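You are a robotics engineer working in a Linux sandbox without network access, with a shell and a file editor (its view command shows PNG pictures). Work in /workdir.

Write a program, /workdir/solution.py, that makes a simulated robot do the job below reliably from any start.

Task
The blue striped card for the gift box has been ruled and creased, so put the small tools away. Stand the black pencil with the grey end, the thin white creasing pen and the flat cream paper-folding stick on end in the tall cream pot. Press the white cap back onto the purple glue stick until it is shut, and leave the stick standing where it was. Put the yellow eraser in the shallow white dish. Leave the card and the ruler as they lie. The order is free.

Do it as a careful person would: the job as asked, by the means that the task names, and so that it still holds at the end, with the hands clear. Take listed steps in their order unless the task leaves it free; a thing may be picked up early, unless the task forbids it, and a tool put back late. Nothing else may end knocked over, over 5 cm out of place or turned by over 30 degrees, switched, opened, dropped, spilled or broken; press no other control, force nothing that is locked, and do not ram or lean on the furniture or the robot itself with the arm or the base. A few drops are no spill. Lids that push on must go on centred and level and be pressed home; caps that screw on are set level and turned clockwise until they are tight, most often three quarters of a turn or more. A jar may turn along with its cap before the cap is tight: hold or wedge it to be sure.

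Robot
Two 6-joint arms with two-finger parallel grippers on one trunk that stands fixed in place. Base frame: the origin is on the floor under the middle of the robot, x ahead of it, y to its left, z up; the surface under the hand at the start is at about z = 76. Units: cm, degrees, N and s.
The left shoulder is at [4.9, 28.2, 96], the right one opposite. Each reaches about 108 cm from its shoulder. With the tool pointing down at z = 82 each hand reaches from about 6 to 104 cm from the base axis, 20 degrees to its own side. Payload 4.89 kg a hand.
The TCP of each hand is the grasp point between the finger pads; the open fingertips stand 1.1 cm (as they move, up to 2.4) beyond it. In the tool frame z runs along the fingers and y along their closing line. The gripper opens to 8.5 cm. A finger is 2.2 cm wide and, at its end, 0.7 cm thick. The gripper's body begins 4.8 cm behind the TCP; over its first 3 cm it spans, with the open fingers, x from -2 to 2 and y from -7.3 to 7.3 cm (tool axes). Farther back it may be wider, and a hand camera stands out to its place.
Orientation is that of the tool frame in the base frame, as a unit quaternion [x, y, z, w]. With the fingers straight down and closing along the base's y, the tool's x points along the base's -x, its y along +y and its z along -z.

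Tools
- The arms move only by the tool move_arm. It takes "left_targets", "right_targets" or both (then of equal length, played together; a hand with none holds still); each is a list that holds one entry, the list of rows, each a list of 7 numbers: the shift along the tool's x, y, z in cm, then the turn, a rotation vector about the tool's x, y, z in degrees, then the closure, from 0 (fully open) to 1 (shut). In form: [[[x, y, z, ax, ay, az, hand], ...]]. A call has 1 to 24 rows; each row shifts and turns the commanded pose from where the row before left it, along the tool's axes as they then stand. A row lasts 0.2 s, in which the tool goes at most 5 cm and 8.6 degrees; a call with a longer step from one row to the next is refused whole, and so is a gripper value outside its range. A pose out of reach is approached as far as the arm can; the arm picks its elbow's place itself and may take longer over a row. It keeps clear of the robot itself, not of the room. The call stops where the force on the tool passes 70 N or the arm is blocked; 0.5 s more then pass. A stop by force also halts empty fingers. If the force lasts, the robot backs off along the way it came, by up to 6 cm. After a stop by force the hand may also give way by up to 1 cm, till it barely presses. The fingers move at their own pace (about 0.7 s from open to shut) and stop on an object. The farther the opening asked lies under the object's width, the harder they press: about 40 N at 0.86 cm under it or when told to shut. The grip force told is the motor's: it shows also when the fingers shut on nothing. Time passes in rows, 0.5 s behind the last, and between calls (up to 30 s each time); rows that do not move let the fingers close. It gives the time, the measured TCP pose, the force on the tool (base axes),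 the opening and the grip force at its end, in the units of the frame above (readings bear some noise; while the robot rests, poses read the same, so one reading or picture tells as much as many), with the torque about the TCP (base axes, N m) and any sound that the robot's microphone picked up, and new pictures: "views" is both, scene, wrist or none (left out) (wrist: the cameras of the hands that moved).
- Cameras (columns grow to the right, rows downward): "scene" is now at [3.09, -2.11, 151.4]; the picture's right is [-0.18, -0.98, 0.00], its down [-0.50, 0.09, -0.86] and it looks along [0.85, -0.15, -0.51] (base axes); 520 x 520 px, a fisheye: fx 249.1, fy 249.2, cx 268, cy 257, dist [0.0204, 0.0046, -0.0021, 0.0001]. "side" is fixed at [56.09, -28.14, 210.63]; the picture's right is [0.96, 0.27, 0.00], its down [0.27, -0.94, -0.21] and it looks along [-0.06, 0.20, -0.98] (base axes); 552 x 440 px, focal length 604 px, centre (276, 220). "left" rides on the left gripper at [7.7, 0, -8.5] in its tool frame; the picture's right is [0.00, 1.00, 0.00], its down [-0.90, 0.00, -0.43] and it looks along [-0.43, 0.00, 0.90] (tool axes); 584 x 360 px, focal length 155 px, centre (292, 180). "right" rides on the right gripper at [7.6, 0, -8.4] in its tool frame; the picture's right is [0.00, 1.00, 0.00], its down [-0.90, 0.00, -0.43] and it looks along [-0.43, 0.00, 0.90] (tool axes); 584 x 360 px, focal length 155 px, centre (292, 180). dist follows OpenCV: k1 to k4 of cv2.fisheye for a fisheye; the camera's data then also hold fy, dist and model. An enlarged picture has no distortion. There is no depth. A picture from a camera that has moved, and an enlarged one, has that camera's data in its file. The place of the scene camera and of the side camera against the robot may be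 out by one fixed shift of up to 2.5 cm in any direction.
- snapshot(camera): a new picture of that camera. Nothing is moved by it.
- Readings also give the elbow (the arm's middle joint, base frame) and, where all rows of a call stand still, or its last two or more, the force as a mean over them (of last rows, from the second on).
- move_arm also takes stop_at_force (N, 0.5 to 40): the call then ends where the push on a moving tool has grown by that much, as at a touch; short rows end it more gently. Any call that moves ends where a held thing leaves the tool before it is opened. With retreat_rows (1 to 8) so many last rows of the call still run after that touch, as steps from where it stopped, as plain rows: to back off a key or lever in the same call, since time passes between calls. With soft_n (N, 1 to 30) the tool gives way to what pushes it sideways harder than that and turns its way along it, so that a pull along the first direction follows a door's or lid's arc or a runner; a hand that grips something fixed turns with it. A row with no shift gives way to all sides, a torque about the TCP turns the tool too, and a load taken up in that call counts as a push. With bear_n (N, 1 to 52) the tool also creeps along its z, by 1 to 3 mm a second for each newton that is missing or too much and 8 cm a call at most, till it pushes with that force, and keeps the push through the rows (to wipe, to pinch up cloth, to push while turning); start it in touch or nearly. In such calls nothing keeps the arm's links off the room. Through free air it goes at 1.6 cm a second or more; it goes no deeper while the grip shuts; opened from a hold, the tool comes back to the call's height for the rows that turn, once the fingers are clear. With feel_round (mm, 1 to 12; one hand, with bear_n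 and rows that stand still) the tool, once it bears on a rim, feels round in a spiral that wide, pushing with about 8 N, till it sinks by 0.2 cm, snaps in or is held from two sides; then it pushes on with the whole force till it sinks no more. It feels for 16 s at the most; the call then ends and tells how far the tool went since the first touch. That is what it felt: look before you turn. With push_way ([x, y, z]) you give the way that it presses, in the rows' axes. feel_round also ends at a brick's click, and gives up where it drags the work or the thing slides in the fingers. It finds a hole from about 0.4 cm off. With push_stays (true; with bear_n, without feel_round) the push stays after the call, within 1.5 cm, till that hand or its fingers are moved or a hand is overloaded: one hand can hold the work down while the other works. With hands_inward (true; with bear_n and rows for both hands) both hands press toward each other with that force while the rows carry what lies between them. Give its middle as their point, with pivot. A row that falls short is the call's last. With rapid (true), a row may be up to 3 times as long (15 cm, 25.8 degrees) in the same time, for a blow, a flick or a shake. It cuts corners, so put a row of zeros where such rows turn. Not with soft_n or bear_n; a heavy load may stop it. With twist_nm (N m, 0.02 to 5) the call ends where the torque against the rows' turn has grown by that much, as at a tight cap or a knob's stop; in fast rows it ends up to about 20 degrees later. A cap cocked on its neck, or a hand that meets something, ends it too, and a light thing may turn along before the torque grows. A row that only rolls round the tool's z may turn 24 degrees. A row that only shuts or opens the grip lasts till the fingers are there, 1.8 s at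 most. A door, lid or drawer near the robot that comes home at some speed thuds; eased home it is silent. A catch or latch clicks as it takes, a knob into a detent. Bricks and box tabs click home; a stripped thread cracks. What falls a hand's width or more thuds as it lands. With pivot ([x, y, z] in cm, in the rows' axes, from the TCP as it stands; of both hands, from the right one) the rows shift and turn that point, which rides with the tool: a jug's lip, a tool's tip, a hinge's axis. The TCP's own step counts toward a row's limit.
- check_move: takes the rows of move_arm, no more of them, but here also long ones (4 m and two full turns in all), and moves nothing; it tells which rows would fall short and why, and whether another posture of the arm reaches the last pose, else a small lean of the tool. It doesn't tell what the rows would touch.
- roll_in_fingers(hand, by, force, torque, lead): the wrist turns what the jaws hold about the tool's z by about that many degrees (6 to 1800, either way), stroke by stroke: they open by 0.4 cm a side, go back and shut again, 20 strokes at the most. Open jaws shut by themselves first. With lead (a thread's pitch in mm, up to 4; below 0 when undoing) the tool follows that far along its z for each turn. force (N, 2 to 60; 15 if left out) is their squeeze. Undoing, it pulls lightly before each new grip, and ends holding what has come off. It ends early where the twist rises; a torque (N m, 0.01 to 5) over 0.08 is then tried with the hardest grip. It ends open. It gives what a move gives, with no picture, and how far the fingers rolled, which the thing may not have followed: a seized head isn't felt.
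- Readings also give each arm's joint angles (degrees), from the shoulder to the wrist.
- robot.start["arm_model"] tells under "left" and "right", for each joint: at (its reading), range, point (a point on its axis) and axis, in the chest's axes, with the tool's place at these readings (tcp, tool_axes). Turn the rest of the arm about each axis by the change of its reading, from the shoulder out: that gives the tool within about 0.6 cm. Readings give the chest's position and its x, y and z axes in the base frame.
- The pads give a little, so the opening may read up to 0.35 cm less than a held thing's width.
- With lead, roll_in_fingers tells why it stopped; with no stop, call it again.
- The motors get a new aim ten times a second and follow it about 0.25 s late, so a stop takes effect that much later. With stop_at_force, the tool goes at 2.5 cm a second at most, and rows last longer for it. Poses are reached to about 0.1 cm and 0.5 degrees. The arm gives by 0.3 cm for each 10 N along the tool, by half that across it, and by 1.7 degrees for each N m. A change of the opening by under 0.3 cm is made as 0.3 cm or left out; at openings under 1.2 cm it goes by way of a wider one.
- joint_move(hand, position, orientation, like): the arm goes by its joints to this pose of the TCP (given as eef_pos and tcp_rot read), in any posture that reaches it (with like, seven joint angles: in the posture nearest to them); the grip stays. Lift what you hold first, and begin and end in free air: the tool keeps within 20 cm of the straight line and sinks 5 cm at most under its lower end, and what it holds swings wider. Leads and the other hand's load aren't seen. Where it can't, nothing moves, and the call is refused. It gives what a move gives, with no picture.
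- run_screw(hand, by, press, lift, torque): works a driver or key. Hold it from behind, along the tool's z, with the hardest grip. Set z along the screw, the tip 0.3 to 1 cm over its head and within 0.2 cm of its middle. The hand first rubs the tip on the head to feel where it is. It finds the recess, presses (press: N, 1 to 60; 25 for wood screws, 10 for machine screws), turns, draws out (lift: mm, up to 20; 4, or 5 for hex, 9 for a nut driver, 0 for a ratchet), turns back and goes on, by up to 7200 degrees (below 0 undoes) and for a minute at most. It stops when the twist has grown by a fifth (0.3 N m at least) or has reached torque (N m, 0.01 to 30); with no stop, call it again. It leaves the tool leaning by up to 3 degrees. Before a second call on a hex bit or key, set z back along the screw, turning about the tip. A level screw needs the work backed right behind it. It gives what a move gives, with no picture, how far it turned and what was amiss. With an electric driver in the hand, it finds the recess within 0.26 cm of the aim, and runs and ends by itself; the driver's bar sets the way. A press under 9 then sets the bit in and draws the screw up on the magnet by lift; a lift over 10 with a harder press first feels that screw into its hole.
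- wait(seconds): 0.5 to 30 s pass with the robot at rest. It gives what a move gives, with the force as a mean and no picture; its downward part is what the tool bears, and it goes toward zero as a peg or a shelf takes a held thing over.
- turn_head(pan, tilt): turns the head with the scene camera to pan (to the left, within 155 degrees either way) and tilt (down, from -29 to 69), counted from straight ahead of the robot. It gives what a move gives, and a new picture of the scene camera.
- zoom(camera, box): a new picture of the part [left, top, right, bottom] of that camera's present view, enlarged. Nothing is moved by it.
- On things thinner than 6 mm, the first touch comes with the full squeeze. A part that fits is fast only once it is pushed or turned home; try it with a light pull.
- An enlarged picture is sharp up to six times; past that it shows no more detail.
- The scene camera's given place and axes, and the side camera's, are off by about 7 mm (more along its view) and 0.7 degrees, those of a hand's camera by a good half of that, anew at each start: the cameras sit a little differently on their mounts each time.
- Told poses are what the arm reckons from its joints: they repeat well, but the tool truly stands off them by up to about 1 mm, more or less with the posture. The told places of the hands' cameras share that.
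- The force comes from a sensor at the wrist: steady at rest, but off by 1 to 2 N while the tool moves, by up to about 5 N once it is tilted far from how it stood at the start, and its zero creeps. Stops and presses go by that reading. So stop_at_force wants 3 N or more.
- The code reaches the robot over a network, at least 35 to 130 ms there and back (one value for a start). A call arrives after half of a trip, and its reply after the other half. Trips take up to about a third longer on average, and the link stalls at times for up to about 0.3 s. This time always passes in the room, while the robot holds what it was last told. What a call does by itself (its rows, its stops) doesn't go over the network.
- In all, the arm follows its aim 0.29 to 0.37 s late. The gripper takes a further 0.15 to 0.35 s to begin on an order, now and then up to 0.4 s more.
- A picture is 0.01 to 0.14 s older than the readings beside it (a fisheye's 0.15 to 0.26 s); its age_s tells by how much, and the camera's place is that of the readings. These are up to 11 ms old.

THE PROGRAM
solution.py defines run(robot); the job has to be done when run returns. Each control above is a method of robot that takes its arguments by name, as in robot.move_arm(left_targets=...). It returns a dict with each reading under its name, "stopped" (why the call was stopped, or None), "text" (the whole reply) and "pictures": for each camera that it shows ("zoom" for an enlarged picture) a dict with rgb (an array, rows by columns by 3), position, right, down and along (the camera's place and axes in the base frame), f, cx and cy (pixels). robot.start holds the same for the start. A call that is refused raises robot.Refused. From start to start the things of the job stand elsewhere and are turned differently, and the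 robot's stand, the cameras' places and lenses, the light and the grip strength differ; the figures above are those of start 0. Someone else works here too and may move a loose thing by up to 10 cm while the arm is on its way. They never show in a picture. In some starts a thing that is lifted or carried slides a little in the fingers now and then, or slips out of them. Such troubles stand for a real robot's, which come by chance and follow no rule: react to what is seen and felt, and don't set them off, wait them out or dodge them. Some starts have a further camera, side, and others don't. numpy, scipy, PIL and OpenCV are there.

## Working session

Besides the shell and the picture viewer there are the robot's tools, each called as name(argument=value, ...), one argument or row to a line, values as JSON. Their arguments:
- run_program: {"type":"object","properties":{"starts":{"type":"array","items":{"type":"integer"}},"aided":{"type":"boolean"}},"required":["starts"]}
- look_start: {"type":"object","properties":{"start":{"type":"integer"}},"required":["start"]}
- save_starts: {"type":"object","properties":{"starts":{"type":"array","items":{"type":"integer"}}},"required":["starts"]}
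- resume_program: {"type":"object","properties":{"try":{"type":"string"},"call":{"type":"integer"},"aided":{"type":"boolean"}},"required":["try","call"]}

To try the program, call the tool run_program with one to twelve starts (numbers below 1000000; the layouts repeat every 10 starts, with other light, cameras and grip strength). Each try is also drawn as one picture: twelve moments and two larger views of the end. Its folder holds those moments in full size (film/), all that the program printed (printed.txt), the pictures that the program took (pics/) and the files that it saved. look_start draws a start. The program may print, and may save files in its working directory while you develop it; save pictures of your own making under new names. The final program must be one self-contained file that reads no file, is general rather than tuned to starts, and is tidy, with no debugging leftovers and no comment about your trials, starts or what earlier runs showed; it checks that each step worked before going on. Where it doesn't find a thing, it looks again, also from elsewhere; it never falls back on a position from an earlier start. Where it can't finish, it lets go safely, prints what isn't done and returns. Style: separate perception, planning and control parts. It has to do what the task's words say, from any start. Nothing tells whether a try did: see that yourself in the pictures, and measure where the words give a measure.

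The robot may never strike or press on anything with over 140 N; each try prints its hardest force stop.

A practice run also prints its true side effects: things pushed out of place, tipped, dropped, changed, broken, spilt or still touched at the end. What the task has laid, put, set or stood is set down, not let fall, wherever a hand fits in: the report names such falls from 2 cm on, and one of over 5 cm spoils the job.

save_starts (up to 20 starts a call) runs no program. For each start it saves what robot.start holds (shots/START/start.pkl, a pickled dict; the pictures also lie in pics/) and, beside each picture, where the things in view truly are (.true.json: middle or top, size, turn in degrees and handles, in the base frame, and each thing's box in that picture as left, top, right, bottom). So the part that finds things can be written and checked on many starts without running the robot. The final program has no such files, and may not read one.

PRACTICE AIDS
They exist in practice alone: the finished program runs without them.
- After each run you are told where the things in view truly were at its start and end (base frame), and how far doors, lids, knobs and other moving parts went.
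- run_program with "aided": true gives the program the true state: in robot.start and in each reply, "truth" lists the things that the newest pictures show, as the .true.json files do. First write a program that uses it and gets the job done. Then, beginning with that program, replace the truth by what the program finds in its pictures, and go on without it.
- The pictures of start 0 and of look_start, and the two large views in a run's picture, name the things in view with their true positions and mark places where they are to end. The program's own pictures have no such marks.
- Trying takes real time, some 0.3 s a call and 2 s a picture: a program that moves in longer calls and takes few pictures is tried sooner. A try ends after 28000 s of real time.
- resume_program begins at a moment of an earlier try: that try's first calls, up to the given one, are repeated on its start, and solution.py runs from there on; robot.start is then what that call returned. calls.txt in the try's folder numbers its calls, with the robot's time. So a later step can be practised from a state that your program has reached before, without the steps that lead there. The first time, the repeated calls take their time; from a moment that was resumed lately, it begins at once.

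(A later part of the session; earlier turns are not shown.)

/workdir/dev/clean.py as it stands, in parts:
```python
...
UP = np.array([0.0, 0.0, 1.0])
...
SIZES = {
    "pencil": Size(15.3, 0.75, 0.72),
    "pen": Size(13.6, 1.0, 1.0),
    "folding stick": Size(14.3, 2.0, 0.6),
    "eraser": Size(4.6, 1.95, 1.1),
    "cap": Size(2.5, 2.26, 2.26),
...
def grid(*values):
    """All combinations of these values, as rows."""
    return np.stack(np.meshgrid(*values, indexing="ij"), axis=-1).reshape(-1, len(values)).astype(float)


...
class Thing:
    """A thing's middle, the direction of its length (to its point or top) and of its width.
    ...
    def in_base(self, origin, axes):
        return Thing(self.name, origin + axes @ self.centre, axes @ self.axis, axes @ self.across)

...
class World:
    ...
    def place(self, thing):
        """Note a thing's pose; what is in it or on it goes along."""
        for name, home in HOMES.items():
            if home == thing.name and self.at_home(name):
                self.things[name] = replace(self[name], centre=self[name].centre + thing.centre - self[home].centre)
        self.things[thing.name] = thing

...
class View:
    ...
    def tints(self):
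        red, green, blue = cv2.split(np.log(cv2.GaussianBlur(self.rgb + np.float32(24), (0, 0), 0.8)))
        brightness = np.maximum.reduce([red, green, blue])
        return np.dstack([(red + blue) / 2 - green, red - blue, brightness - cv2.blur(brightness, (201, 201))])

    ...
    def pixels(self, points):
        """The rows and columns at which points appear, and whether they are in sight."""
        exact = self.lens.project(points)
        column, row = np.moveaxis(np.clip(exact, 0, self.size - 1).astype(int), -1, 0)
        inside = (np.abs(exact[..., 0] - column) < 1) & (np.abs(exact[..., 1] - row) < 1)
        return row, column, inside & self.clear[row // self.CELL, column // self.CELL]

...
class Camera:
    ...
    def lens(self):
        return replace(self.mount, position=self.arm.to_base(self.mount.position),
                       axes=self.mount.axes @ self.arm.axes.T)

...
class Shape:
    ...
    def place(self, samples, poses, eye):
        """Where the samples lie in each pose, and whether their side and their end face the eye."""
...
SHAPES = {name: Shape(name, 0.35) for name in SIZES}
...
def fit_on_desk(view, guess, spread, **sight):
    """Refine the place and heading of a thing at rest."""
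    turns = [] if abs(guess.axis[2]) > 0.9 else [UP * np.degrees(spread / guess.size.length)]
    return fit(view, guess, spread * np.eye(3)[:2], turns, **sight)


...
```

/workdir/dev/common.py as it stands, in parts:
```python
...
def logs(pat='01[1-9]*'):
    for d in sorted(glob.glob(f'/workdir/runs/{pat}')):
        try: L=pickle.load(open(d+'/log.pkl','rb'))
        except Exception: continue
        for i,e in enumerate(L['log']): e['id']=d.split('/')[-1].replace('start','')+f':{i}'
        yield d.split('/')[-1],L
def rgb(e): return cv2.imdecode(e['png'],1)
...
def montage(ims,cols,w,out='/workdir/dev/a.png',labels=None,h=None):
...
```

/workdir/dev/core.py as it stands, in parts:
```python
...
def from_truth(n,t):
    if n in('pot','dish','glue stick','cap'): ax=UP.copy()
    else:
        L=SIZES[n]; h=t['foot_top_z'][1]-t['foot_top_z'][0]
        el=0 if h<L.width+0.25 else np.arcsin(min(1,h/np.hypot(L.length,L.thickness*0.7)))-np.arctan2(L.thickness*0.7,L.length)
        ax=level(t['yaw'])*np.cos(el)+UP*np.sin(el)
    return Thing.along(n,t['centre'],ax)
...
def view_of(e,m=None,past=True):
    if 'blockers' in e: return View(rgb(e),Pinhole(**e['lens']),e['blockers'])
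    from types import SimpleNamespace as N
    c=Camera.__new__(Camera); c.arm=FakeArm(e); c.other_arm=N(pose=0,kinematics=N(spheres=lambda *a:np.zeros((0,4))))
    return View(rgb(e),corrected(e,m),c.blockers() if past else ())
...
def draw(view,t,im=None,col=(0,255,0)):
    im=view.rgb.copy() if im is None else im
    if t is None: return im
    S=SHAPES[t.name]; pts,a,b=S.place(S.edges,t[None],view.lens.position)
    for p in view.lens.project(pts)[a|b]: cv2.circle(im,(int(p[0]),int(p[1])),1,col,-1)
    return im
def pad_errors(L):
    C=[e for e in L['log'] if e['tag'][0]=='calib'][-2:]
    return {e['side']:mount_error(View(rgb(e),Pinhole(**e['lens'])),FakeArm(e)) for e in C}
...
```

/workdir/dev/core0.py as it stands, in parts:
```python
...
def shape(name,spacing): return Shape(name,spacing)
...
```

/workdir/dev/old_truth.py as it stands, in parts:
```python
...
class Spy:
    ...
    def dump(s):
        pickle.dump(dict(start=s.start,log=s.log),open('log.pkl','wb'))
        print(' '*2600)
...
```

run_program(
  starts=[121,122,123,124,125,126,127,128,129],
  aided=true,
)

```text
start 121: the program ran to its end; ended at 655 s after 404 calls; force stops 0; side effects: none; picture: runs/014_start121/film.png
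truly, at the start (base frame, cm): graphite pencil middle [89.7, 9.3, 76.4], turned -60.0 degrees; brush pot middle [50.3, -13.2, 80.5], turned -79.0 degrees; creasing pen middle [75.2, -10.0, 76.5], turned 127.0 degrees; paper burnisher middle [77.6, -24.3, 76.3], turned 95.0 degrees; glue stick middle [43.4, -2.5, 79.7], turned -59.0 degrees; eraser middle [71.6, -28.5, 76.5], turned -144.0 degrees; bead dish middle [55.9, -41.8, 77.9], turned -54.0 degrees; gift tag middle [66.5, -45.5, 76.0], its own corners [[62.4, -42.0, 76.0], [61.7, -47.9, 76.0], [70.6, -49.0, 76.0], [71.3, -43.1, 76.0]], 100% lying open; gift tag middle [67.0, -36.0, 76.0], its own corners [[62.3, -33.4, 76.0], [62.8, -39.4, 76.0], [71.7, -38.6, 76.0], [71.2, -32.6, 76.0]], 100% lying open; glue stick cap middle [48.0, 0.0, 77.2], turned -90.0 degrees; ink pad lid middle [67.4, -58.0, 77.7], turned to -0.0 degrees (shut 0.0, open 150.0); ink pad middle [67.5, -58.0, 76.7], turned -90.0 degrees; star stamp middle [79.0, -48.0, 79.0], turned -98.0 degrees; wooden star middle [82.4, -38.0, 76.2], turned -90.0 degrees; striped card middle [77.5, 10.5, 76.0], its own corners [[62.5, 21.4, 76.0], [62.3, 0.0, 76.0], [92.0, -0.4, 76.0], [92.2, 21.1, 76.0]], 100% lying open; bonbon charm middle [70.4, 29.0, 76.3], turned -117.0 degrees
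truly, at the end (base frame, cm): graphite pencil middle [50.2, -15.3, 83.6], turned 148.0 degrees; brush pot middle [50.3, -13.2, 80.5], turned -79.0 degrees; creasing pen middle [51.9, -12.9, 82.9], turned -40.0 degrees; paper burnisher middle [50.9, -14.2, 82.9], turned 141.0 degrees; glue stick middle [43.2, -2.4, 79.7], turned -57.0 degrees; eraser middle [55.9, -41.4, 77.2], turned -150.0 degrees; bead dish middle [55.9, -41.8, 77.9], turned -54.0 degrees
truly, parts that move: ink pad lid turns from 0 (shut) to 150 (open) degrees: -0 at the start, -0 to -0 on the way, -0 at the end

start 122: the program ran to its end; ended at 1106 s after 606 calls; force stops 0; side effects: none; picture: runs/014_start122/film.png
truly, at the start (base frame, cm): graphite pencil middle [69.1, 11.5, 76.4], turned -179.0 degrees; brush pot middle [44.4, 3.3, 80.5], turned 15.0 degrees; creasing pen middle [66.5, -18.2, 76.5], turned 0.0 degrees; paper burnisher middle [75.0, -25.7, 76.3], turned -153.0 degrees; glue stick middle [66.1, 16.1, 79.7], turned -162.0 degrees; eraser middle [78.3, -5.8, 76.5], turned -88.0 degrees; bead dish middle [62.3, -38.1, 77.9], turned 15.0 degrees; gift tag middle [72.0, -36.0, 76.0], its own corners [[67.3, -33.4, 76.0], [67.8, -39.4, 76.0], [76.7, -38.6, 76.0], [76.2, -32.6, 76.0]], 100% lying open; gift tag middle [71.5, -45.5, 76.0], its own corners [[67.4, -42.0, 76.0], [66.7, -47.9, 76.0], [75.6, -49.0, 76.0], [76.3, -43.1, 76.0]], 100% lying open; bonbon charm middle [75.4, 29.0, 76.3], turned -117.0 degrees; glue stick cap middle [53.0, 0.0, 77.2], turned -90.0 degrees; ink pad lid middle [72.4, -58.0, 77.7], turned to -0.0 degrees (shut 0.0, open 150.0)
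truly, at the end (base frame, cm): graphite pencil middle [45.5, 4.6, 83.5], turned 155.0 degrees; brush pot middle [43.9, 3.5, 80.5], turned 14.0 degrees; creasing pen middle [44.5, 1.6, 83.0], turned 168.0 degrees; paper burnisher middle [44.9, 3.2, 82.8], turned 165.0 degrees; glue stick middle [66.1, 16.1, 79.7], turned -161.0 degrees; eraser middle [62.4, -38.0, 77.2], turned -60.0 degrees; bead dish middle [62.3, -38.1, 77.9], turned 15.0 degrees
truly, parts that move: ink pad lid turns from 0 (shut) to 150 (open) degrees: -0 at the start, -0 to -0 on the way, -0 at the end

start 123: the program ran to its end; ended at 462 s after 274 calls; force stops 0; side effects: none; picture: runs/014_start123/film.png
truly, at the start (base frame, cm): graphite pencil middle [76.5, 29.2, 76.4], turned 158.0 degrees; brush pot middle [50.1, -4.9, 80.5], turned -156.0 degrees; creasing pen middle [64.8, -13.9, 76.5], turned -45.0 degrees; paper burnisher middle [70.3, 6.3, 76.3], turned 10.0 degrees; glue stick middle [55.5, 21.1, 79.7], turned -47.0 degrees; eraser middle [88.9, -8.7, 76.5], turned 43.0 degrees; bead dish middle [53.1, -36.3, 77.9], turned 126.0 degrees; gift tag middle [67.0, -26.0, 76.0], its own corners [[62.3, -23.4, 76.0], [62.8, -29.4, 76.0], [71.7, -28.6, 76.0], [71.2, -22.6, 76.0]], 100% lying open; gift tag middle [66.5, -35.5, 76.0], its own corners [[62.4, -32.0, 76.0], [61.7, -37.9, 76.0], [70.6, -39.0, 76.0], [71.3, -33.1, 76.0]], 100% lying open; glue stick cap middle [48.0, 10.0, 77.2], turned -90.0 degrees; bonbon charm middle [70.4, 39.0, 76.3], turned -117.0 degrees
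truly, at the end (base frame, cm): graphite pencil middle [51.0, -3.0, 83.8], turned -169.0 degrees; brush pot middle [50.1, -4.9, 80.5], turned -156.0 degrees; creasing pen middle [51.6, -3.5, 83.1], turned -12.0 degrees; paper burnisher middle [51.2, -5.1, 82.9], turned -4.0 degrees; glue stick middle [55.4, 21.1, 79.7], turned -46.0 degrees; eraser middle [53.1, -36.4, 77.2], turned 75.0 degrees; bead dish middle [53.1, -36.3, 77.9], turned 126.0 degrees
truly, parts that move: ink pad lid turns from 0 (shut) to 150 (open) degrees: -0 at the start, -0 to -0 on the way, -0 at the end

start 124: the program ran to its end; ended at 763 s after 468 calls; force stops 0; side effects: none; picture: runs/014_start124/film.png
truly, at the start (base frame, cm): graphite pencil middle [79.6, 11.2, 76.4], turned 148.0 degrees; brush pot middle [54.9, 9.3, 80.5], turned 45.0 degrees; creasing pen middle [72.7, -13.8, 76.5], turned 173.0 degrees; paper burnisher middle [73.0, -20.9, 76.3], turned 25.0 degrees; glue stick middle [65.9, 1.1, 79.7], turned 112.0 degrees; eraser middle [86.0, -16.3, 76.5], turned -42.0 degrees; bead dish middle [42.6, -26.5, 77.9], turned 47.0 degrees; glue stick cap middle [48.0, 5.0, 77.2], turned -90.0 degrees; striped card middle [77.5, 15.5, 76.0], its own corners [[62.5, 26.4, 76.0], [62.3, 5.0, 76.0], [92.0, 4.6, 76.0], [92.2, 26.1, 76.0]], 100% lying open; bonbon charm middle [70.4, 34.0, 76.3], turned -117.0 degrees; gift tag middle [67.0, -31.0, 76.0], its own corners [[62.3, -28.4, 76.0], [62.8, -34.4, 76.0], [71.7, -33.6, 76.0], [71.2, -27.6, 76.0]], 100% lying open; gift tag middle [66.5, -40.5, 76.0], its own corners [[62.4, -37.0, 76.0], [61.7, -42.9, 76.0], [70.6, -44.0, 76.0], [71.3, -38.1, 76.0]], 100% lying open
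truly, at the end (base frame, cm): graphite pencil middle [55.1, 11.4, 83.8], turned 26.0 degrees; brush pot middle [54.9, 9.3, 80.5], turned 45.0 degrees; creasing pen middle [55.7, 10.9, 83.0], turned -165.0 degrees; paper burnisher middle [56.0, 9.5, 82.9], turned 21.0 degrees; glue stick middle [66.0, 1.3, 79.7], turned 107.0 degrees; eraser middle [42.6, -26.7, 77.2], turned -30.0 degrees; bead dish middle [42.6, -26.5, 77.9], turned 47.0 degrees
truly, parts that move: ink pad lid turns from 0 (shut) to 150 (open) degrees: -0 at the start, -0 to -0 on the way, -0 at the end; bell drawer slides from 0 (shut) to 90 (open) mm: 0 at the start, 0 to 0 on the way, 0 at the end

start 125: the program ran to its end; ended at 388 s after 268 calls; force stops 0; side effects: none; picture: runs/014_start125/film.png
truly, at the start (base frame, cm): graphite pencil middle [74.1, 15.9, 76.4], turned 157.0 degrees; brush pot middle [66.2, -24.9, 80.5], turned 78.0 degrees; creasing pen middle [75.2, -36.2, 76.5], turned -80.0 degrees; paper burnisher middle [75.7, -11.2, 76.3], turned -159.0 degrees; glue stick middle [61.1, -2.5, 79.7], turned -138.0 degrees; eraser middle [65.9, -9.5, 76.5], turned 75.0 degrees; bead dish middle [41.7, -13.1, 77.9], turned -38.0 degrees; glue stick cap middle [48.0, 0.0, 77.2], turned -90.0 degrees; striped card middle [77.5, 10.5, 76.0], its own corners [[62.5, 21.4, 76.0], [62.3, 0.0, 76.0], [92.0, -0.4, 76.0], [92.2, 21.1, 76.0]], 100% lying open; bonbon charm middle [70.4, 29.0, 76.3], turned -117.0 degrees; gift tag middle [66.5, -45.5, 76.0], its own corners [[62.4, -42.0, 76.0], [61.7, -47.9, 76.0], [70.6, -49.0, 76.0], [71.3, -43.1, 76.0]], 100% lying open; gift tag middle [67.0, -36.0, 76.0], its own corners [[62.3, -33.4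, 76.0], [62.8, -39.4, 76.0], [71.7, -38.6, 76.0], [71.2, -32.6, 76.0]], 100% lying open; ink pad lid middle [67.4, -58.0, 77.7], turned to -0.0 degrees (shut 0.0, open 150.0); star stamp middle [79.0, -48.0, 79.0], turned -98.0 degrees; ink pad middle [67.5, -58.0, 76.7], turned -90.0 degrees; wooden star middle [82.4, -38.0, 76.2], turned -90.0 degrees
truly, at the end (base frame, cm): graphite pencil middle [53.0, 0.2, 76.9], turned 150.0 degrees; brush pot middle [66.2, -24.9, 80.5], turned 78.0 degrees; creasing pen middle [75.2, -36.2, 76.5], turned -80.0 degrees; paper burnisher middle [53.0, 0.1, 76.3], turned -30.0 degrees; glue stick middle [61.1, -2.5, 79.7], turned -139.0 degrees; eraser middle [65.9, -9.5, 76.5], turned 75.0 degrees; bead dish middle [41.7, -13.1, 77.9], turned -38.0 degrees
truly, parts that move: ink pad lid turns from 0 (shut) to 150 (open) degrees: -0 at the start, -0 to -0 on the way, -0 at the end; bell drawer slides from 0 (shut) to 90 (open) mm: 0 at the start, 0 to 0 on the way, 0 at the end; spool drawer slides from 0 (shut) to 90 (open) mm: 0 at the start, 0 to 0 on the way, 0 at the end

start 126: the program ran to its end; ended at 336 s after 206 calls; force stops 0; side effects: none; picture: runs/014_start126/film.png
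truly, at the start (base frame, cm): graphite pencil middle [69.9, 15.9, 76.4], turned 106.0 degrees; brush pot middle [53.9, 12.3, 80.5], turned 102.0 degrees; creasing pen middle [69.6, -15.8, 76.5], turned 40.0 degrees; paper burnisher middle [73.7, -2.6, 76.3], turned -36.0 degrees; glue stick middle [37.2, 14.9, 79.7], turned 36.0 degrees; eraser middle [84.1, -32.0, 76.5], turned -101.0 degrees; bead dish middle [56.0, -8.4, 77.9], turned 3.0 degrees; gift tag middle [62.0, -31.0, 76.0], its own corners [[57.2, -28.4, 76.0], [57.8, -34.4, 76.0], [66.7, -33.6, 76.0], [66.2, -27.6, 76.0]], 100% lying open; gift tag middle [61.5, -40.5, 76.0], its own corners [[57.4, -37.0, 76.0], [56.7, -42.9, 76.0], [65.6, -44.0, 76.0], [66.3, -38.1, 76.0]], 100% lying open; glue stick cap middle [43.0, 5.0, 77.2], turned -90.0 degrees; bonbon charm middle [65.4, 34.0, 76.3], turned -117.0 degrees; star stamp middle [74.0, -43.0, 79.0], turned -98.0 degrees; wooden star middle [77.4, -33.0, 76.2], turned -90.0 degrees; striped card middle [72.5, 15.4, 76.0], its own corners [[57.5, 26.4, 76.0], [57.3, 5.0, 76.0], [87.0, 4.6, 76.0], [87.2, 26.1, 76.0]], 100% lying open; ink pad lid middle [62.4, -53.0, 77.7], turned to -0.0 degrees (shut 0.0, open 150.0)
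truly, at the end (base frame, cm): graphite pencil middle [54.4, 14.4, 83.8], turned -160.0 degrees; brush pot middle [53.9, 12.3, 80.5], turned 102.0 degrees; creasing pen middle [55.2, 11.4, 82.6], turned -150.0 degrees; paper burnisher middle [54.8, 12.9, 82.9], turned -150.0 degrees; glue stick middle [37.3, 14.9, 79.7], turned 37.0 degrees; eraser middle [56.0, -8.4, 77.2], turned -105.0 degrees; bead dish middle [56.0, -8.4, 77.9], turned 3.0 degrees
truly, parts that move: ink pad lid turns from 0 (shut) to 150 (open) degrees: -0 at the start, -0 to -0 on the way, -0 at the end

start 127: the program ran to its end; ended at 394 s after 218 calls; force stops 0; side effects: none; picture: runs/014_start127/film.png
truly, at the start (base frame, cm): graphite pencil middle [81.7, 7.0, 76.4], turned -158.0 degrees; brush pot middle [40.9, -2.7, 80.5], turned -136.0 degrees; creasing pen middle [54.9, -6.6, 76.5], turned -69.0 degrees; paper burnisher middle [57.1, -22.7, 76.3], turned -160.0 degrees; glue stick middle [41.2, 34.7, 79.7], turned 105.0 degrees; eraser middle [77.1, -21.3, 76.5], turned 97.0 degrees; bead dish middle [42.4, -26.1, 77.9], turned 172.0 degrees; bonbon charm middle [65.4, 34.0, 76.3], turned -117.0 degrees; gift tag middle [62.0, -31.0, 76.0], its own corners [[57.3, -28.4, 76.0], [57.8, -34.4, 76.0], [66.7, -33.6, 76.0], [66.2, -27.6, 76.0]], 100% lying open; striped card middle [72.5, 15.5, 76.0], its own corners [[57.5, 26.4, 76.0], [57.3, 5.0, 76.0], [87.0, 4.6, 76.0], [87.2, 26.1, 76.0]], 100% lying open; red paper middle [66.0, 55.0, 76.0], its own corners [[58.0, 62.0, 76.0], [59.0, 47.0, 76.0], [74.0, 48.0, 76.0], [73.0, 63.0, 76.0]], 100% lying open; glue stick cap middle [43.0, 5.0, 77.2], turned -90.0 degrees; navy pencil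 middle [87.8, 40.6, 76.3], turned -151.0 degrees; gift tag middle [61.5, -40.5, 76.0], its own corners [[57.4, -37.0, 76.0], [56.7, -42.9, 76.0], [65.6, -44.0, 76.0], [66.3, -38.1, 76.0]], 100% lying open; coloured pencil middle [88.9, 40.3, 76.3], turned -151.0 degrees; coloured pencil middle [89.6, 39.8, 76.3], turned -150.0 degrees
truly, at the end (base frame, cm): graphite pencil middle [38.9, -13.6, 83.8], turned -73.0 degrees; brush pot middle [40.1, -11.9, 80.5], turned -138.0 degrees; creasing pen middle [41.6, -12.9, 83.0], turned 96.0 degrees; paper burnisher middle [40.2, -12.9, 82.9], turned 102.0 degrees; glue stick middle [41.2, 34.7, 79.7], turned 104.0 degrees; eraser middle [42.6, -26.3, 77.2], turned 105.0 degrees; bead dish middle [42.4, -26.1, 77.9], turned 173.0 degrees; glue stick cap middle [41.2, 34.7, 83.1], turned -105.0 degrees
truly, parts that move: ink pad lid turns from 0 (shut) to 150 (open) degrees: -0 at the start, -0 to -0 on the way, -0 at the end; spare drawer slides from 0 (shut) to 90 (open) mm: 0 at the start, 0 to 0 on the way, 0 at the end

start 128: the program ran to its end; ended at 423 s after 253 calls; force stops 0; side effects: none; picture: runs/014_start128/film.png
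truly, at the start (base frame, cm): graphite pencil middle [66.0, 22.8, 76.4], turned 170.0 degrees; brush pot middle [47.9, -6.8, 80.5], turned 55.0 degrees; creasing pen middle [64.3, -5.4, 76.5], turned -101.0 degrees; paper burnisher middle [74.2, -17.7, 76.3], turned 85.0 degrees; glue stick middle [42.7, 29.3, 79.7], turned 169.0 degrees; eraser middle [71.0, 6.3, 76.5], turned -15.0 degrees; bead dish middle [42.0, -32.8, 77.9], turned 151.0 degrees; bonbon charm middle [70.4, 39.0, 76.3], turned -117.0 degrees; gift tag middle [67.0, -26.0, 76.0], its own corners [[62.3, -23.4, 76.0], [62.8, -29.4, 76.0], [71.7, -28.6, 76.0], [71.2, -22.6, 76.0]], 100% lying open; striped card middle [77.5, 20.4, 76.0], its own corners [[62.5, 31.4, 76.0], [62.3, 10.0, 76.0], [92.0, 9.6, 76.0], [92.2, 31.1, 76.0]], 100% lying open; glue stick cap middle [48.0, 10.0, 77.2], turned -90.0 degrees; gift tag middle [66.5, -35.5, 76.0], its own corners [[62.4, -32.0, 76.0], [61.7, -37.9, 76.0], [70.6, -39.0, 76.0], [71.3, -33.1, 76.0]], 100% lying open; wooden star middle [82.4, -28.0, 76.2], turned -90.0 degrees
truly, at the end (base frame, cm): graphite pencil middle [48.6, -8.9, 83.9], turned 165.0 degrees; brush pot middle [47.9, -6.8, 80.5], turned 55.0 degrees; creasing pen middle [49.1, -5.9, 82.7], turned 154.0 degrees; paper burnisher middle [48.9, -7.4, 82.9], turned -26.0 degrees; glue stick middle [42.6, 29.3, 79.7], turned 168.0 degrees; eraser middle [41.9, -32.5, 77.2], turned -15.0 degrees; bead dish middle [42.0, -32.8, 77.9], turned 151.0 degrees; glue stick cap middle [42.6, 29.3, 83.1], turned -136.0 degrees
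truly, parts that move: ink pad lid turns from 0 (shut) to 150 (open) degrees: -0 at the start, -0 to -0 on the way, -0 at the end

start 129: the program ran to its end; ended at 519 s after 305 calls; force stops 0; side effects: none; picture: runs/014_start129/film.png
truly, at the start (base frame, cm): graphite pencil middle [64.8, 0.5, 76.4], turned 4.0 degrees; brush pot middle [43.3, -33.4, 80.5], turned -141.0 degrees; creasing pen middle [64.7, -11.6, 76.5], turned -63.0 degrees; paper burnisher middle [71.9, -23.0, 76.3], turned -82.0 degrees; glue stick middle [56.0, 6.9, 79.7], turned 167.0 degrees; eraser middle [69.5, -34.0, 76.5], turned -112.0 degrees; bead dish middle [38.0, -16.2, 77.9], turned -98.0 degrees; glue stick cap middle [43.0, 0.0, 77.2], turned -90.0 degrees; striped card middle [72.5, 10.4, 76.0], its own corners [[57.5, 21.4, 76.0], [57.3, 0.0, 76.0], [87.0, -0.4, 76.0], [87.2, 21.1, 76.0]], 100% lying open; gift tag middle [62.0, -36.0, 76.0], its own corners [[57.2, -33.4, 76.0], [57.8, -39.4, 76.0], [66.7, -38.6, 76.0], [66.2, -32.6, 76.0]], 100% lying open; gift tag middle [61.5, -45.5, 76.0], its own corners [[57.4, -42.0, 76.0], [56.7, -47.9, 76.0], [65.6, -49.0, 76.0], [66.3, -43.1, 76.0]], 100% lying open; star stamp middle [74.0, -48.0, 79.0], turned -98.0 degrees; bonbon charm middle [65.4, 29.0, 76.3], turned -117.0 degrees; ink pad lid middle [62.4, -58.0, 77.7], turned to -0.0 degrees (shut 0.0, open 150.0); wooden star middle [77.4, -38.0, 76.2], turned -90.0 degrees; ink pad middle [62.5, -58.0, 76.7], turned -90.0 degrees
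truly, at the end (base frame, cm): graphite pencil middle [41.6, -33.5, 83.8], turned -121.0 degrees; brush pot middle [43.1, -33.5, 80.5], turned -138.0 degrees; creasing pen middle [41.4, -34.1, 82.9], turned 75.0 degrees; paper burnisher middle [43.0, -34.7, 83.0], turned -114.0 degrees; glue stick middle [56.0, 6.8, 79.7], turned 170.0 degrees; eraser middle [38.0, -16.3, 77.2], turned -120.0 degrees; bead dish middle [38.0, -16.2, 77.9], turned -98.0 degrees
truly, parts that move: ink pad lid turns from 0 (shut) to 150 (open) degrees: -0 at the start, -0 to -0 on the way, -0 at the end
```

```bash
cd /workdir/dev; python rep.py 014
```

```text
014_start121 | @107 Setback with the cap: the cap does not go onto the glue stick. | @177 snap | @260 [find_near pot 0.48 e1.9] | @260 track pot 1.81 | @263 measure right pot 1.82 | @264 [search_pot pen 0.69 e10.4] | @264 [search_pot pencil 0.74 e44.5] | @264 [search_pot pencil 0.6 e44.7] | @268 [fit_in_hand pen 0.36 e0.4] | @272 [find_near pot 0.64 e6.3] | @272 track pot 6.26 | @276 track pot 6.07 | @276 measure right pot 6.07 | @279 Setback with the pen: the pot cannot be made out from close by. | @341 Setback with the pencil: the pot cannot be made out from close by. | @379 [fit_in_hand pencil 0.41 e0.3] | T=654.8 cpu 198
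014_start122 | @112 Setback with the cap: the cap does not go onto the glue stick. | @188 snap | @198 track eraser 7.81 | @222 Setback with the eraser: the eraser does not show at the dish. | @264 [fit_in_hand folding stick 0.64 e1.1] | @279 [find_near pen 0.89 e26.1] | @279 track pen 21.13 | @285 [find_near pen 0.83 e20.9] | @285 track pen 20.00 | @292 [find_near pen 0.86 e29.2] | @292 track pen 21.73 | @295 [find_near pen 0.76 e41.6] | @295 track pen 13.98 | @295 bring_out pen | @303 [find_near pen 0.91 e27.5] | @303 track pen 24.95 | @307 [find_near pen 0.82 e29.3] | @307 track pen 6.10 | @314 [find_near pen 0.87 e35.9] | @314 track pen 20.22 | @317 [find_near pen 0.82 e43.7] | @317 track pen 8.74 | @320 [find_near pen 0.73 e45.2] | @320 track pen 8.93 | @320 Setback with the pen: there is no way to grasp the pen. | @344 [find_near pen 0.62 e30.4] | @348 [find_near pen 0.93 e26.3] | @348 track pen 20.57 | @355 [find_near pen 0.78 e30.6] | @355 track pen 20.79 | @362 [find_near pen 0.85 e26.2] | @362 track pen 21.13 | @369 [find_near pen 0.8 e21.3] | @369 track pen 19.66 | @376 [find_near pen 0.86 e29.3] | @376 track pen 21.20 | @376 Setback with the pen: the pen does not stay put. | @403 [find_near pen 0.7 e30.7] | @403 track pen 1.57 | @410 [find_near pen 0.9 e26.3] | @410 track pen 21.16 | @417 [find_near pen 0.78 e20.4] | @417 track pen 19.76 | @424 [find_near pen 0.79 e27.5] | @424 track pen 20.18 | @431 [find_near pen 0.76 e21.8] | @431 track pen 19.57 | @438 [find_near pen 0.85 e29.3] | @438 track pen 20.62 | @438 Setback with the pen: the pen does not stay put. | @461 [find_near pen 0.83 e35.9] | @461 track pen 19.98 | @465 [find_near pen 0.86 e31.5] | @465 track pen 15.56 | @473 [find_near pen 0.83 e37.1] | @473 track pen 27.99 | @480 [find_near pen 0.53 e30.7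] | @480 track pen 7.07 | @483 [find_near pen 0.7 e30.6] | @487 [find_near pen 0.89 e25.2] | @487 track pen 21.61 | @487 Setback with the pen: the pen does not stay put. | @530 [fit_in_hand pencil 0.37 e0.2] | T=1106.0 cpu 378
014_start123 | @64 snap | @75 track eraser 6.11 | @77 track eraser 2.08 | @88 Setback with the eraser: the right arm stopped: stopped in row 4 (right hand): the held thing left the tool; the commanded pose is now the measured on | @118 Setback with the eraser: the right arm stopped: stopped in row 11 (right hand): the held thing left the tool; the commanded pose is now the measured o | @249 [fit_in_hand pencil 0.46 e0.8] | T=462.4 cpu 159
014_start124 | @120 Setback with the cap: the right arm stopped: it fell short. | @285 Setback with the pencil: the pencil cannot be made out from close by. | @316 Setback with the pencil: the pencil cannot be made out from close by. | @342 scan left [ 50. -35.  76 | @347 scan left [50.  0. 76.]  | @353 scan left [50. 35. 76.]  | @369 Setback with the pencil: the pencil cannot be made out from close by. | @394 scan left [ 50. -35.  76 | @399 scan left [50.  0. 76.]  | @405 scan left [50. 35. 76.]  | @412 scan right [ 82. -35.  7 | @417 scan right [82.  0. 76.] | @424 scan left [82. 35. 76.]  | @464 Not done: the pencil is not in the pot. | T=763.3 cpu 306
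014_start125 | @25 scan left [50.  0. 76.]  | @30 scan left [50. 35. 76.]  | @35 scan left [82.  0. 76.]  | @40 scan left [82. 35. 76.]  | @60 scan left [50.  0. 76.]  | @65 scan left [50. 35. 76.]  | @71 scan left [82.  0. 76.]  | @77 scan left [82. 35. 76.]  | @77 bring_out folding stick | @97 bring_out folding stick | @112 bring_out folding stick | @127 bring_out folding stick | @142 bring_out pen | @144 [find_near pen 0.64 e48.7] | @144 track pen 9.06 | @147 [find_near pen 0.71 e43.8] | @147 track pen 21.46 | @150 [find_near pen 0.76 e48.7] | @150 track pen 21.70 | @153 [find_near pen 0.77 e43.6] | @153 track pen 21.31 | @156 [find_near pen 0.75 e48.8] | @156 track pen 21.41 | @159 [find_near pen 0.69 e41.8] | @159 track pen 23.51 | @159 Setback with the pen: the pen does not stay put. | @175 bring_out pencil | @192 bring_out pencil | @196 Setback with the pencil: the fingers met something above the pencil. | @211 bring_out pencil | @221 Setback with the pencil: the pencil cannot be made out from close by. | @266 Not done: the cap is not home on the glue stick. | @266 Not done: the eraser is not in the dish. | @266 Not done: the folding stick is not in the pot. | @266 Not done: the pen is not in the pot. | @266 Not done: the pencil is not in the pot. | T=388.4 cpu 133
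014_start126 | @56 snap | @64 track eraser 6.23 | @66 track eraser 3.26 | T=336.1 cpu 103
014_start127 | @26 Setback with the cap: the pot has gone from its place. | @81 snap | T=393.5 cpu 134
014_start128 | @114 snap | T=423.4 cpu 126
014_start129 | @110 Setback with the cap: the cap does not go onto the glue stick. | @163 snap | T=518.7 cpu 138
```

```bash
cd /workdir/dev; cat > lg.sh <<'EOF'
#!/bin/bash
# lg.sh RUN_START from to [grep -E pattern]
f=/workdir/runs/${1/_/_start}/printed.txt
awk -v a=$2 -v b=$3 '{if ($1+0>0) n=$1} n>=a && n<=b' $f | grep -E "${4:-.}" | sed -E 's/ +/ /g; s/\([0-9.]+s\)//; s/\[0\. 0\. 1\.\] //; s/stopped in row//; s/ hand\): the force on the tool changed/)/; s/\[ /[/g; s/ \]/]/g' | cut -c1-150
EOF
chmod +x lg.sh; ./lg.sh 014_121 30 80 "fit_in_hand|stop|go |measure|find_near.*glue" | uniq -f2 | head -40; grep -n "cap" /workdir/dev/*.py | grep -i hook | head -3; sed -n 45,52p ../runs/014_start121/calls.txt | cut -c1-300
```

```text
 31 43.8 measure right cap -> 0.02 
 36 53.5 fit_in_hand -> 0.79 <cap [48.08 0.15 80.16] [-0. 0.01 1.] err [0.08 0.15 -0.14]> 
 38 53.5 find_near -> 0.37 <glue stick [43.43 -2.39 79.7] err [0.03 0.11 0.]> 
 39 53.5 find_near -> 0.68 <glue stick [43.56 -3.01 79.7] err [0.16 -0.51 0.]> 
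 40 53.5 go right [44.58 -2.44 88.28 30. -0.21] glue stick
 43 57.6 find_near -> 0.58 <glue stick [43.45 -2.39 79.7] err [0.05 0.11 0.]> 
 43 57.6 go right [44.47 -1.82 88.28 30. -0.21] glue stick
 46 59.2 find_near -> 0.56 <glue stick [43.43 -2.33 79.7] err [0.03 0.17 0.]> 
 47 59.2 fit_in_hand -> 0.79 <cap [44.51 -1.75 86.16] [-0. 0. 1.] err [0.11 0.15 -0.14]> 
 48 59.2 find_near -> 0.76 <glue stick [43.44 -2.38 79.7] err [0.04 0.12 0.]> 
 48 59.2 measure right glue stick -> 0.05 
 54 72.7 stop:  4 (right) [43.43 -2.42 86.62] [0.1 -0.1 1.1]
 55 74.1 stop:  4 (right) [43.41 -2.46 86.62] [-0.3 0.2 1.]
 56 76.0 go right [44.46 -1.8 88.28 30. -0.03] glue stick
 59 76.9 find_near -> 0.53 <glue stick [43.45 -2.31 79.7] err [0.05 0.19 0.]> 
 60 76.9 fit_in_hand -> 0.83 <cap [44.36 -1.71 86.18] [0. 0.01 1.] err [0.06 0.19 -0.12]> 
 61 76.9 find_near -> 0.74 <glue stick [43.45 -2.35 79.7] err [0.05 0.15 0.]> 
 61 76.9 measure right glue stick -> 0.04 
 67 90.3 stop:  3 (right) [43.3 -2.41 86.63] [0.3 -0.2 1.2]
 68 91.6 stop:  4 (right) [43.33 -2.4 86.63] [0.4 -0.6 1.]
 69 93.5 go right [44.5 -1.81 88.24 30. 0.06] glue stick
 72 94.5 find_near -> 0.54 <glue stick [43.46 -2.39 79.7] err [0.06 0.11 0.]> 
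 73 94.5 fit_in_hand -> 0.81 <cap [44.49 -1.81 86.09] [0. 0.01 1.] err [0.09 0.09 -0.21]> 
 74 94.5 find_near -> 0.76 <glue stick [43.45 -2.37 79.7] err [0.05 0.13 0.]> 
 74 94.5 measure right glue stick -> 0.03 
 80 107.8 stop:  3 (right) [43.33 -2.54 86.62] [0.3 0. 1.2]
/workdir/dev/clean.py:1384:# The tilted cap hooks its low lip over the stick's neck, rights itself and slides down: (aside, height, tilt).
/workdir/dev/clean.py:1642:                return [capping_pose(hand.held, stick, yaw, *stage) for stage in (CAP_READY, *HOOKING, CAP_PRESSED)]
45 59.2 s zoom
46 59.7 s zoom
47 59.9 s zoom
48 60.4 s zoom
49 62.5 s move_arm
50 64.6 s move_arm
51 66.7 s move_arm
52 69.0 s move_arm
```

```bash
cd /workdir/dev; ./lg.sh 014_124 108 150 "fit_in_hand|stop|Setb|fit_on|contents|press|inspect"; echo; ./lg.sh 014_125 0 21 "best .*(pot|dish|pen )|corner|mount"; echo;  ./lg.sh 014_122 20 21 "best .*(pen )|corner|mount"; ./lg.sh 014_122 215 290 "best .*(pen |eraser)|near.*pen|contents"; ./lg.sh 014_124 278 286 "near.*pencil"; ./lg.sh 014_127 20 26 "pot"; ./lg.sh 014_121 255 279 "near.*pot|go "
```

```text
 108 148.9 fit_in_hand -> 0.75 <cap [66.51 1.95 86.16] [0. -0. 1.] err [0.01 -0.05 -0.24]> 
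 116 164.2 stop:  5 (right) [65.75 0.9 86.21] [-0.2 -0.3 1.8]
 117 165.6 stop:  5 (right) [65.77 0.91 86.2] [-0.1 0.1 1.4]
Setback with the cap: the right arm stopped: it fell short.

 5 7.7 mount_error -> [0.28 0.07 0.41] 
 6 7.7 mount_error -> [0.06 -0.09 -0.06] 
 20 11.6 desk_corner -> [63.5 -21.5] 
 20 11.6 best 0.15 <pot [75.13 18.35 80.5] err [8.93 43.25 0.] BIGERR> next [0.14]
 20 11.6 best 0.18 <pot [79.68 3.53 80.5] err [13.48 28.43 0.] BIGERR> next [0.17]
 20 11.6 best 0.27 <dish [83.53 11.73 77.85] err [41.83 24.83 -0.05] BIGERR> next [0.24]
 20 11.6 best 0.33 <dish [83.12 9.09 77.85] err [41.42 22.19 -0.05] BIGERR> next [0.33]
 20 11.6 best 0.33 <pen [68.97 20.64 76.5] [0.95 0.3 0.] err [-6.23 56.84 0.] BIGERR> next [0.31]
 20 11.6 best 0.36 <pen [69.62 -0.02 76.5] [-0.99 -0.15 0.] err [-5.58 36.18 0.] BIGERR> next [0.3]

 20 11.7 desk_corner -> [40.5 -57.5] 
 20 11.7 best 0.62 <pen [73.69 14.06 76.5] [-1. -0.02 0.] err [7.19 32.26 0.] BIGERR> next [0.55]
 20 11.7 best 0.73 <pen [68.58 12.1 76.5] [-1. 0. 0.] err [2.08 30.3 0.] BIGERR> next [0.61]
 219 342.8 best 0.38 <eraser [62.69 -38.32 76.55] [0.51 -0.86 0.] err [0.29 -0.32 -0.65]> next [0.23]
 219 342.8 contents right dish -> [] 
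 222 346.6 best 0.41 <eraser [62.44 -38.01 76.55] [0.51 -0.86 0.] err [0.04 -0.01 -0.65]> next [0.27]
 222 346.6 contents right dish -> [] 
 238 356.5 best 0.38 <eraser [85.66 -47.96 76.55] [0.98 0.18 0.] err [23.26 -9.96 -0.65] BIGERR> next [0.29]
 238 356.5 best 0.59 <eraser [62.76 -37.92 77.15] [0.63 -0.78 0.] err [0.36 0.08 -0.05]> next [0.34]
 238 356.5 best 0.57 <pen [68.62 12.2 76.5] [-1. -0.01 0.] err [2.12 30.4 0.] BIGERR> next [0.55]
 238 356.5 best 0.72 <pen [68.6 12.09 76.5] [-1. 0. 0.] err [2.1 30.29 0.] BIGERR> next [0.57]
 242 387.7 contents right pot -> [] 
 270 436.5 contents right pot -> ['folding stick'] 
 275 450.8 contents left pot -> ['folding stick'] 
 279 460.3 find_near -> 0.89 <pen [75.38 6.36 76.5] [1. -0.01 0.] err [8.88 24.56 0.] BIGERR> 
 285 474.3 find_near -> 0.83 <pen [69.35 2.51 76.5] [-1. -0.01 0.] err [2.85 20.71 0.] BIGERR> 
 278 464.8 find_near -> 0.31 <pencil [94.26 38.58 76.36] [-0.87 -0.49 0.] err [39.16 27.18 -7.44] BIGERR> 
 281 469.0 find_near -> 0.33 <pencil [94.86 39.3 76.36] [-0.87 -0.49 0.] err [39.76 27.9 -7.44] BIGERR> 
 282 469.0 find_near -> 0.27 <pencil [94.04 38.36 76.36] [-0.87 -0.49 0.] err [38.94 26.96 -7.44] BIGERR> 
 283 469.0 find_near -> 0.23 <pencil [94.76 39.31 76.36] [-0.87 -0.49 0.] err [39.66 27.91 -7.44] BIGERR> 
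 284 469.0 find_near -> 0.33 <pencil [94.86 39.3 76.36] [-0.87 -0.49 0.] err [39.76 27.9 -7.44] BIGERR> 
 285 469.0 find_near -> 0.28 <pencil [94.04 38.37 76.36] [-0.87 -0.49 0.] err [38.94 26.97 -7.44] BIGERR> 
 20 12.6 best 0.89 <pot [40.71 -3.17 80.5] err [-0.19 -0.47 0.]> next [0.1]
 20 12.6 best 0.89 <pot [40.99 -2.95 80.5] err [0.09 -0.25 0.]> next [0.45]
 20 12.6 search pot [20. -61.] [104. 60.] -> True 
 22 39.7 find_near -> 0.88 <pot [40.91 -2.73 80.5] err [0.01 -0.03 0.]> 
 22 39.7 track pot -> 0.24 
 25 43.2 find_near -> 0.01 <pot [41.6 -2.2 80.5] err [1.5 9.7 0.] BIGERR> 
 26 43.2 find_near -> 0.00 <pot [39.81 -4.62 80.5] err [-0.29 7.28 0.] BIGERR> 
Setback with the cap: the pot has gone from its place.
 260 392.9 find_near -> 0.48 <pot [52.06 -13.96 80.5] err [1.76 -0.76 0.] BIGERR> 
 261 396.4 go right [55.52 -15.96 97. -30. 0.]
 263 401.2 find_near -> 0.77 <pot [50.4 -13.21 80.5] err [0.1 -0.01 0.]> 
 264 401.2 go right [50.61 -11.92 98.96 -75. -64.88] pot
 266 409.4 find_near -> 0.04 <pot [50.4 -12.21 80.5] err [0.1 0.99 0.]> 
 272 418.9 find_near -> 0.64 <pot [50.47 -19.47 80.5] err [0.17 -6.27 0.] BIGERR> 
 273 422.5 go right [51.5 -23.34 97. -75. 0.]
 275 425.4 find_near -> 0.05 <pot [53.08 -19.41 80.5] err [2.78 -6.21 0.] BIGERR> 
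 276 425.4 find_near -> 0.60 <pot [50.42 -13.4 80.5] err [0.12 -0.2 0.]> 
 276 425.4 go right [51.46 -17.27 97. -75. 0.]
 278 428.0 find_near -> 0.31 <pot [50.59 -13.55 80.5] err [0.29 -0.35 0.]> 
 279 428.0 find_near -> 0.67 <pot [50.38 -13.38 80.5] err [0.08 -0.18 0.]> 
```

```bash
cd /workdir/dev; cat > v.py <<'EOF'
# v.py RUN_START:call[r] ... : show logged views with the world as known after them (r: raw)
from core import *
ims=[];lab=[];C={}
for arg in sys.argv[1:]:
    r,c=arg.split(':'); a,b=r.split('_'); L=C[r]=C.get(r) or next(logs(f'{a}_start{b}'))[1]; raw=c.endswith('r'); c=int(c.strip('r'))
    i=[k for k,e in enumerate(L['log']) if e['call']>=c][0]; e=L['log'][i]; nx=L['log'][min(i+1,len(L['log'])-1)]
    v=view_of(e); im=v.rgb.copy()
    if not raw:
        for n,t in nx['world'].items(): draw(v,Thing(**t),im)
        if nx['held'] and e['held']: draw(v,Thing(**nx['held']).in_base(*e['tool'][:2]),im,(0,255,255))
    ims.append(im); lab.append(f"{b}:{e['call']} {e['side']} {' '.join(e['tag'])}")
n=len(ims); cols=1 if n==1 else 2 if n<=4 else 3
montage(ims,cols,min(1300//cols,max(700,ims[0].shape[1])),labels=lab,h=None if n==1 else int(1300//cols*.617))
EOF
python v.py 014_125:20r 014_122:20r 014_122:279r 014_127:20r 014_121:260 014_121:264 014_121:272 014_121:278 014_122:222
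```

```text
(no output)
```

View /workdir/dev/a.png

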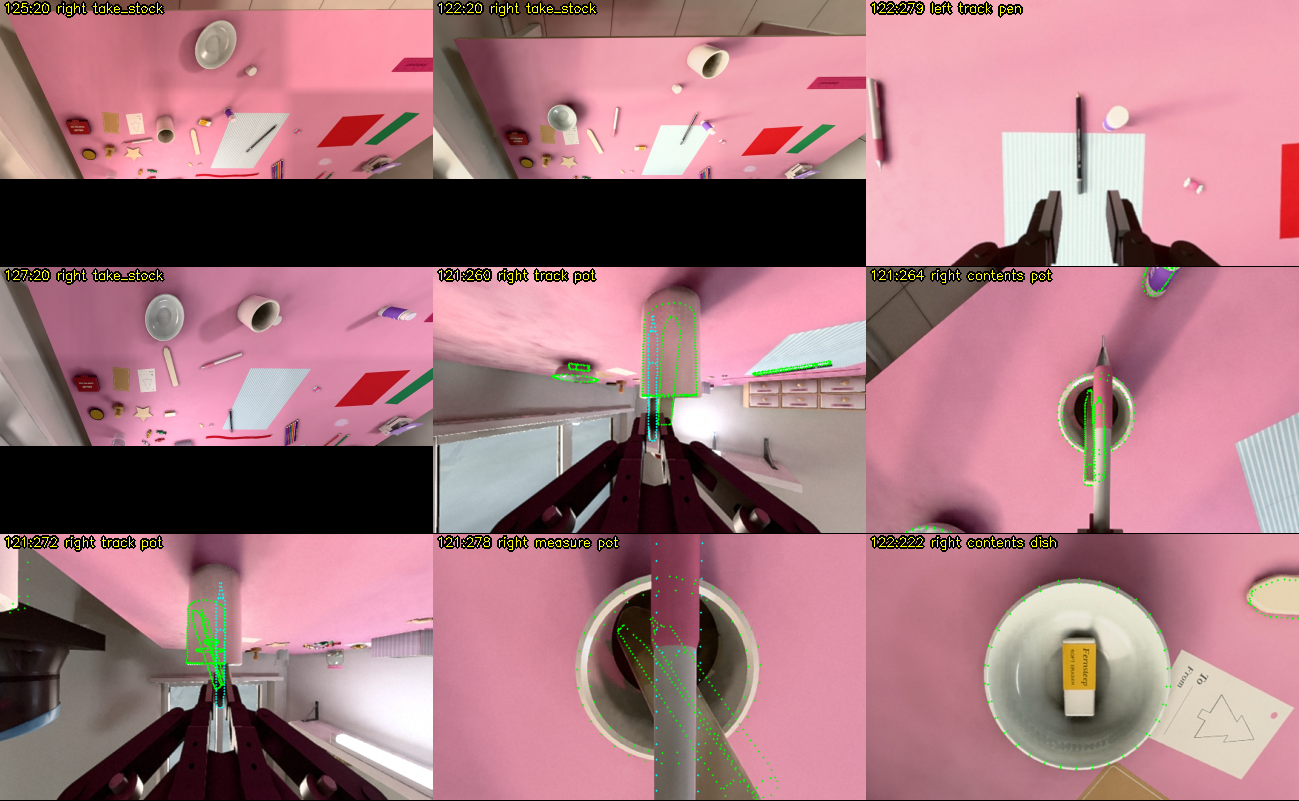

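```bash
cd /workdir/dev; cat > data.py <<'EOF'
from core import *
def all_logs(pat):
    for run,L in logs(pat):
        m=None if 'blockers' in L['log'][0] else pad_errors(L)
        for e in L['log']:
            e['m']=m and m[e['side']]
            e['kind']={'take_stock':'survey','check':'track'}.get(e['tag'][0],e['tag'][0])
            if 'blockers' in e and len(e['blockers'])==0 and e['held']: e['kind']='held'
        yield run,L
def V(e): return view_of(e,e['m'],e['kind']!='held')
EOF
cat > cols2.py <<'EOF'
from data import *
np.set_printoptions(precision=2,suppress=True,linewidth=200)
rows=[]
for run,L in all_logs('01[1-9]*'):
    for e in [e for e in L['log'] if e['kind']=='survey'][:2]:
        v=V(e); r,c,s=v.pixels(grid(np.arange(45,90,1.),np.arange(-45,45,1.),[76])); T=v.tints[r,c][s]
        d=dict(id=e['id'],desk=np.median(T,0),rgb=np.median(v.rgb[r,c][s],0))
        cap=np.array(e['truth']['cap']['centre']); r,c,s=v.pixels(grid(np.arange(-16,8,1.),np.arange(-62,40,1.),[0])+cap*[1,1,0]+76*UP); d['spread']=np.percentile(v.tints[r,c][s],(10,90),axis=0)
        r,c,s=v.pixels(grid(np.arange(18,42,1.),np.arange(3,19,1.),[0])+cap*[1,1,0]+76*UP); d['card']=np.median(v.tints[r,c][s],0)
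        for n in SIZES:
            sc,t=fit_on_desk(v,from_truth(n,e['truth'][n]),0.6); S=SHAPES[n]
            for col,sm in S.patches.items():
                p,a,b=S.place(sm,t[None],v.lens.position); r,c,s=v.pixels(p); s&=np.where(sm[:,4],b,a)
                if s.sum()>3 and sc>0.4: d[n,col]=np.median(v.tints[r,c][s],0)
        rows.append(d)
pickle.dump(rows,open('cols2.pkl','wb'))
D=np.array([d['desk'] for d in rows]); print(len(D),'desk',np.percentile(D[:,:2],(0,10,50,90,100),axis=0).T)
print('spread',np.percentile([(d['spread']-d['desk'])[:,:2].T.ravel() for d in rows],(0,50,100),axis=0))
for k in [k for k in rows[0] if k=='card' or isinstance(k,tuple)]:
    X=np.array([[*d['desk'][:2],*d[k]] for d in rows if k in d]); out=[]
    for ch in (0,1):
        A=np.c_[X[:,:2]-np.median(D[:,:2],0),np.ones(len(X))]; co=np.linalg.lstsq(A,X[:,2+ch],rcond=None)[0]; out+=[co,f"sd {X[:,2+ch].std():.3f}->{(X[:,2+ch]-A@co).std():.3f}"]
    print(k,*out,'bri',np.percentile(X[:,4],(0,50,100)))
EOF
python cols2.py
```

```text
42 desk [[0.17 0.2  0.25 0.28 0.3 ]
 [0.03 0.13 0.2  0.25 0.37]]
spread [[-0.24  0.01 -0.06  0.02]
 [-0.13  0.04 -0.01  0.04]
 [ 0.01  0.08  0.01  0.12]]
card [ 0.22  0.04 -0.02] sd 0.012->0.008 [-0.45  0.93 -0.11] sd 0.058->0.016 bri [-0.03  0.02  0.06]
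('pencil', 'grey') [-0.   -0.17  0.01] sd 0.050->0.048 [-0.92  0.88 -0.12] sd 0.085->0.064 bri [-0.77 -0.56  0.02]
('pencil', 'black') [0.44 0.04 0.04] sd 0.033->0.030 [-0.42  1.45 -0.08] sd 0.108->0.064 bri [-1.25 -0.87 -0.37]
('pencil', 'mirrored white') [0.32 0.13 0.09] sd 0.074->0.073 [0.1  0.88 0.15] sd 0.111->0.097 bri [-0.58 -0.3   0.01]
('pen', 'white') [ 0.27 -0.    0.04] sd 0.016->0.014 [-0.23  0.78  0.06] sd 0.045->0.019 bri [-0.14  0.02  0.09]
('pen', 'rose') [ 0.85 -0.    0.33] sd 0.046->0.038 [0.11 0.86 0.31] sd 0.053->0.030 bri [-0.15  0.01  0.07]
('folding stick', 'cream') [ 0.23 -0.02 -0.01] sd 0.013->0.011 [-0.14  0.82  0.16] sd 0.050->0.020 bri [-0.04  0.02  0.1 ]
('eraser', 'yellow') [-0.93  0.13 -0.17] sd 0.081->0.076 [2.7  0.53 0.74] sd 0.215->0.191 bri [-0.35 -0.03  0.03]
('eraser', 'mirrored white') [0.21 0.01 0.02] sd 0.015->0.014 [-0.28  0.8   0.08] sd 0.055->0.027 bri [-0.15  0.01  0.08]
('cap', 'mirrored white') [-0.04  0.09  0.1 ] sd 0.048->0.048 [-0.37  1.    0.14] sd 0.066->0.038 bri [-0.44 -0.23  0.18]
('cap', 'any white') [0.26 0.03 0.01] sd 0.013->0.009 [-0.16  1.04  0.06] sd 0.058->0.012 bri [0.02 0.09 0.2 ]
('glue stick', 'mirrored white') [-0.25  0.1   0.11] sd 0.049->0.049 [-0.28  0.95  0.12] sd 0.067->0.036 bri [-0.42 -0.19  0.03]
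('glue stick', 'purple') [0.38 0.28 0.62] sd 0.130->0.128 [-0.74  1.07 -0.19] sd 0.089->0.062 bri [-0.64 -0.38  0.02]
('pot', 'mirrored white') [-0.02 -0.03  0.11] sd 0.045->0.045 [-0.15  0.98  0.19] sd 0.066->0.038 bri [-0.14  0.02  0.19]
('pot', 'white') [0.2  0.01 0.01] sd 0.012->0.010 [-0.16  1.01  0.1 ] sd 0.057->0.016 bri [-0.06  0.12  0.33]
('pot', 'shaded white') [ 0.14 -0.02 -0.01] sd 0.020->0.020 [0.27 1.25 0.22] sd 0.101->0.071 bri [-1.02 -0.55 -0.26]
('dish', 'white') [ 0.27  0.04 -0.02] sd 0.013->0.010 [-0.18  1.11  0.02] sd 0.065->0.020 bri [-0.24 -0.03  0.11]
```

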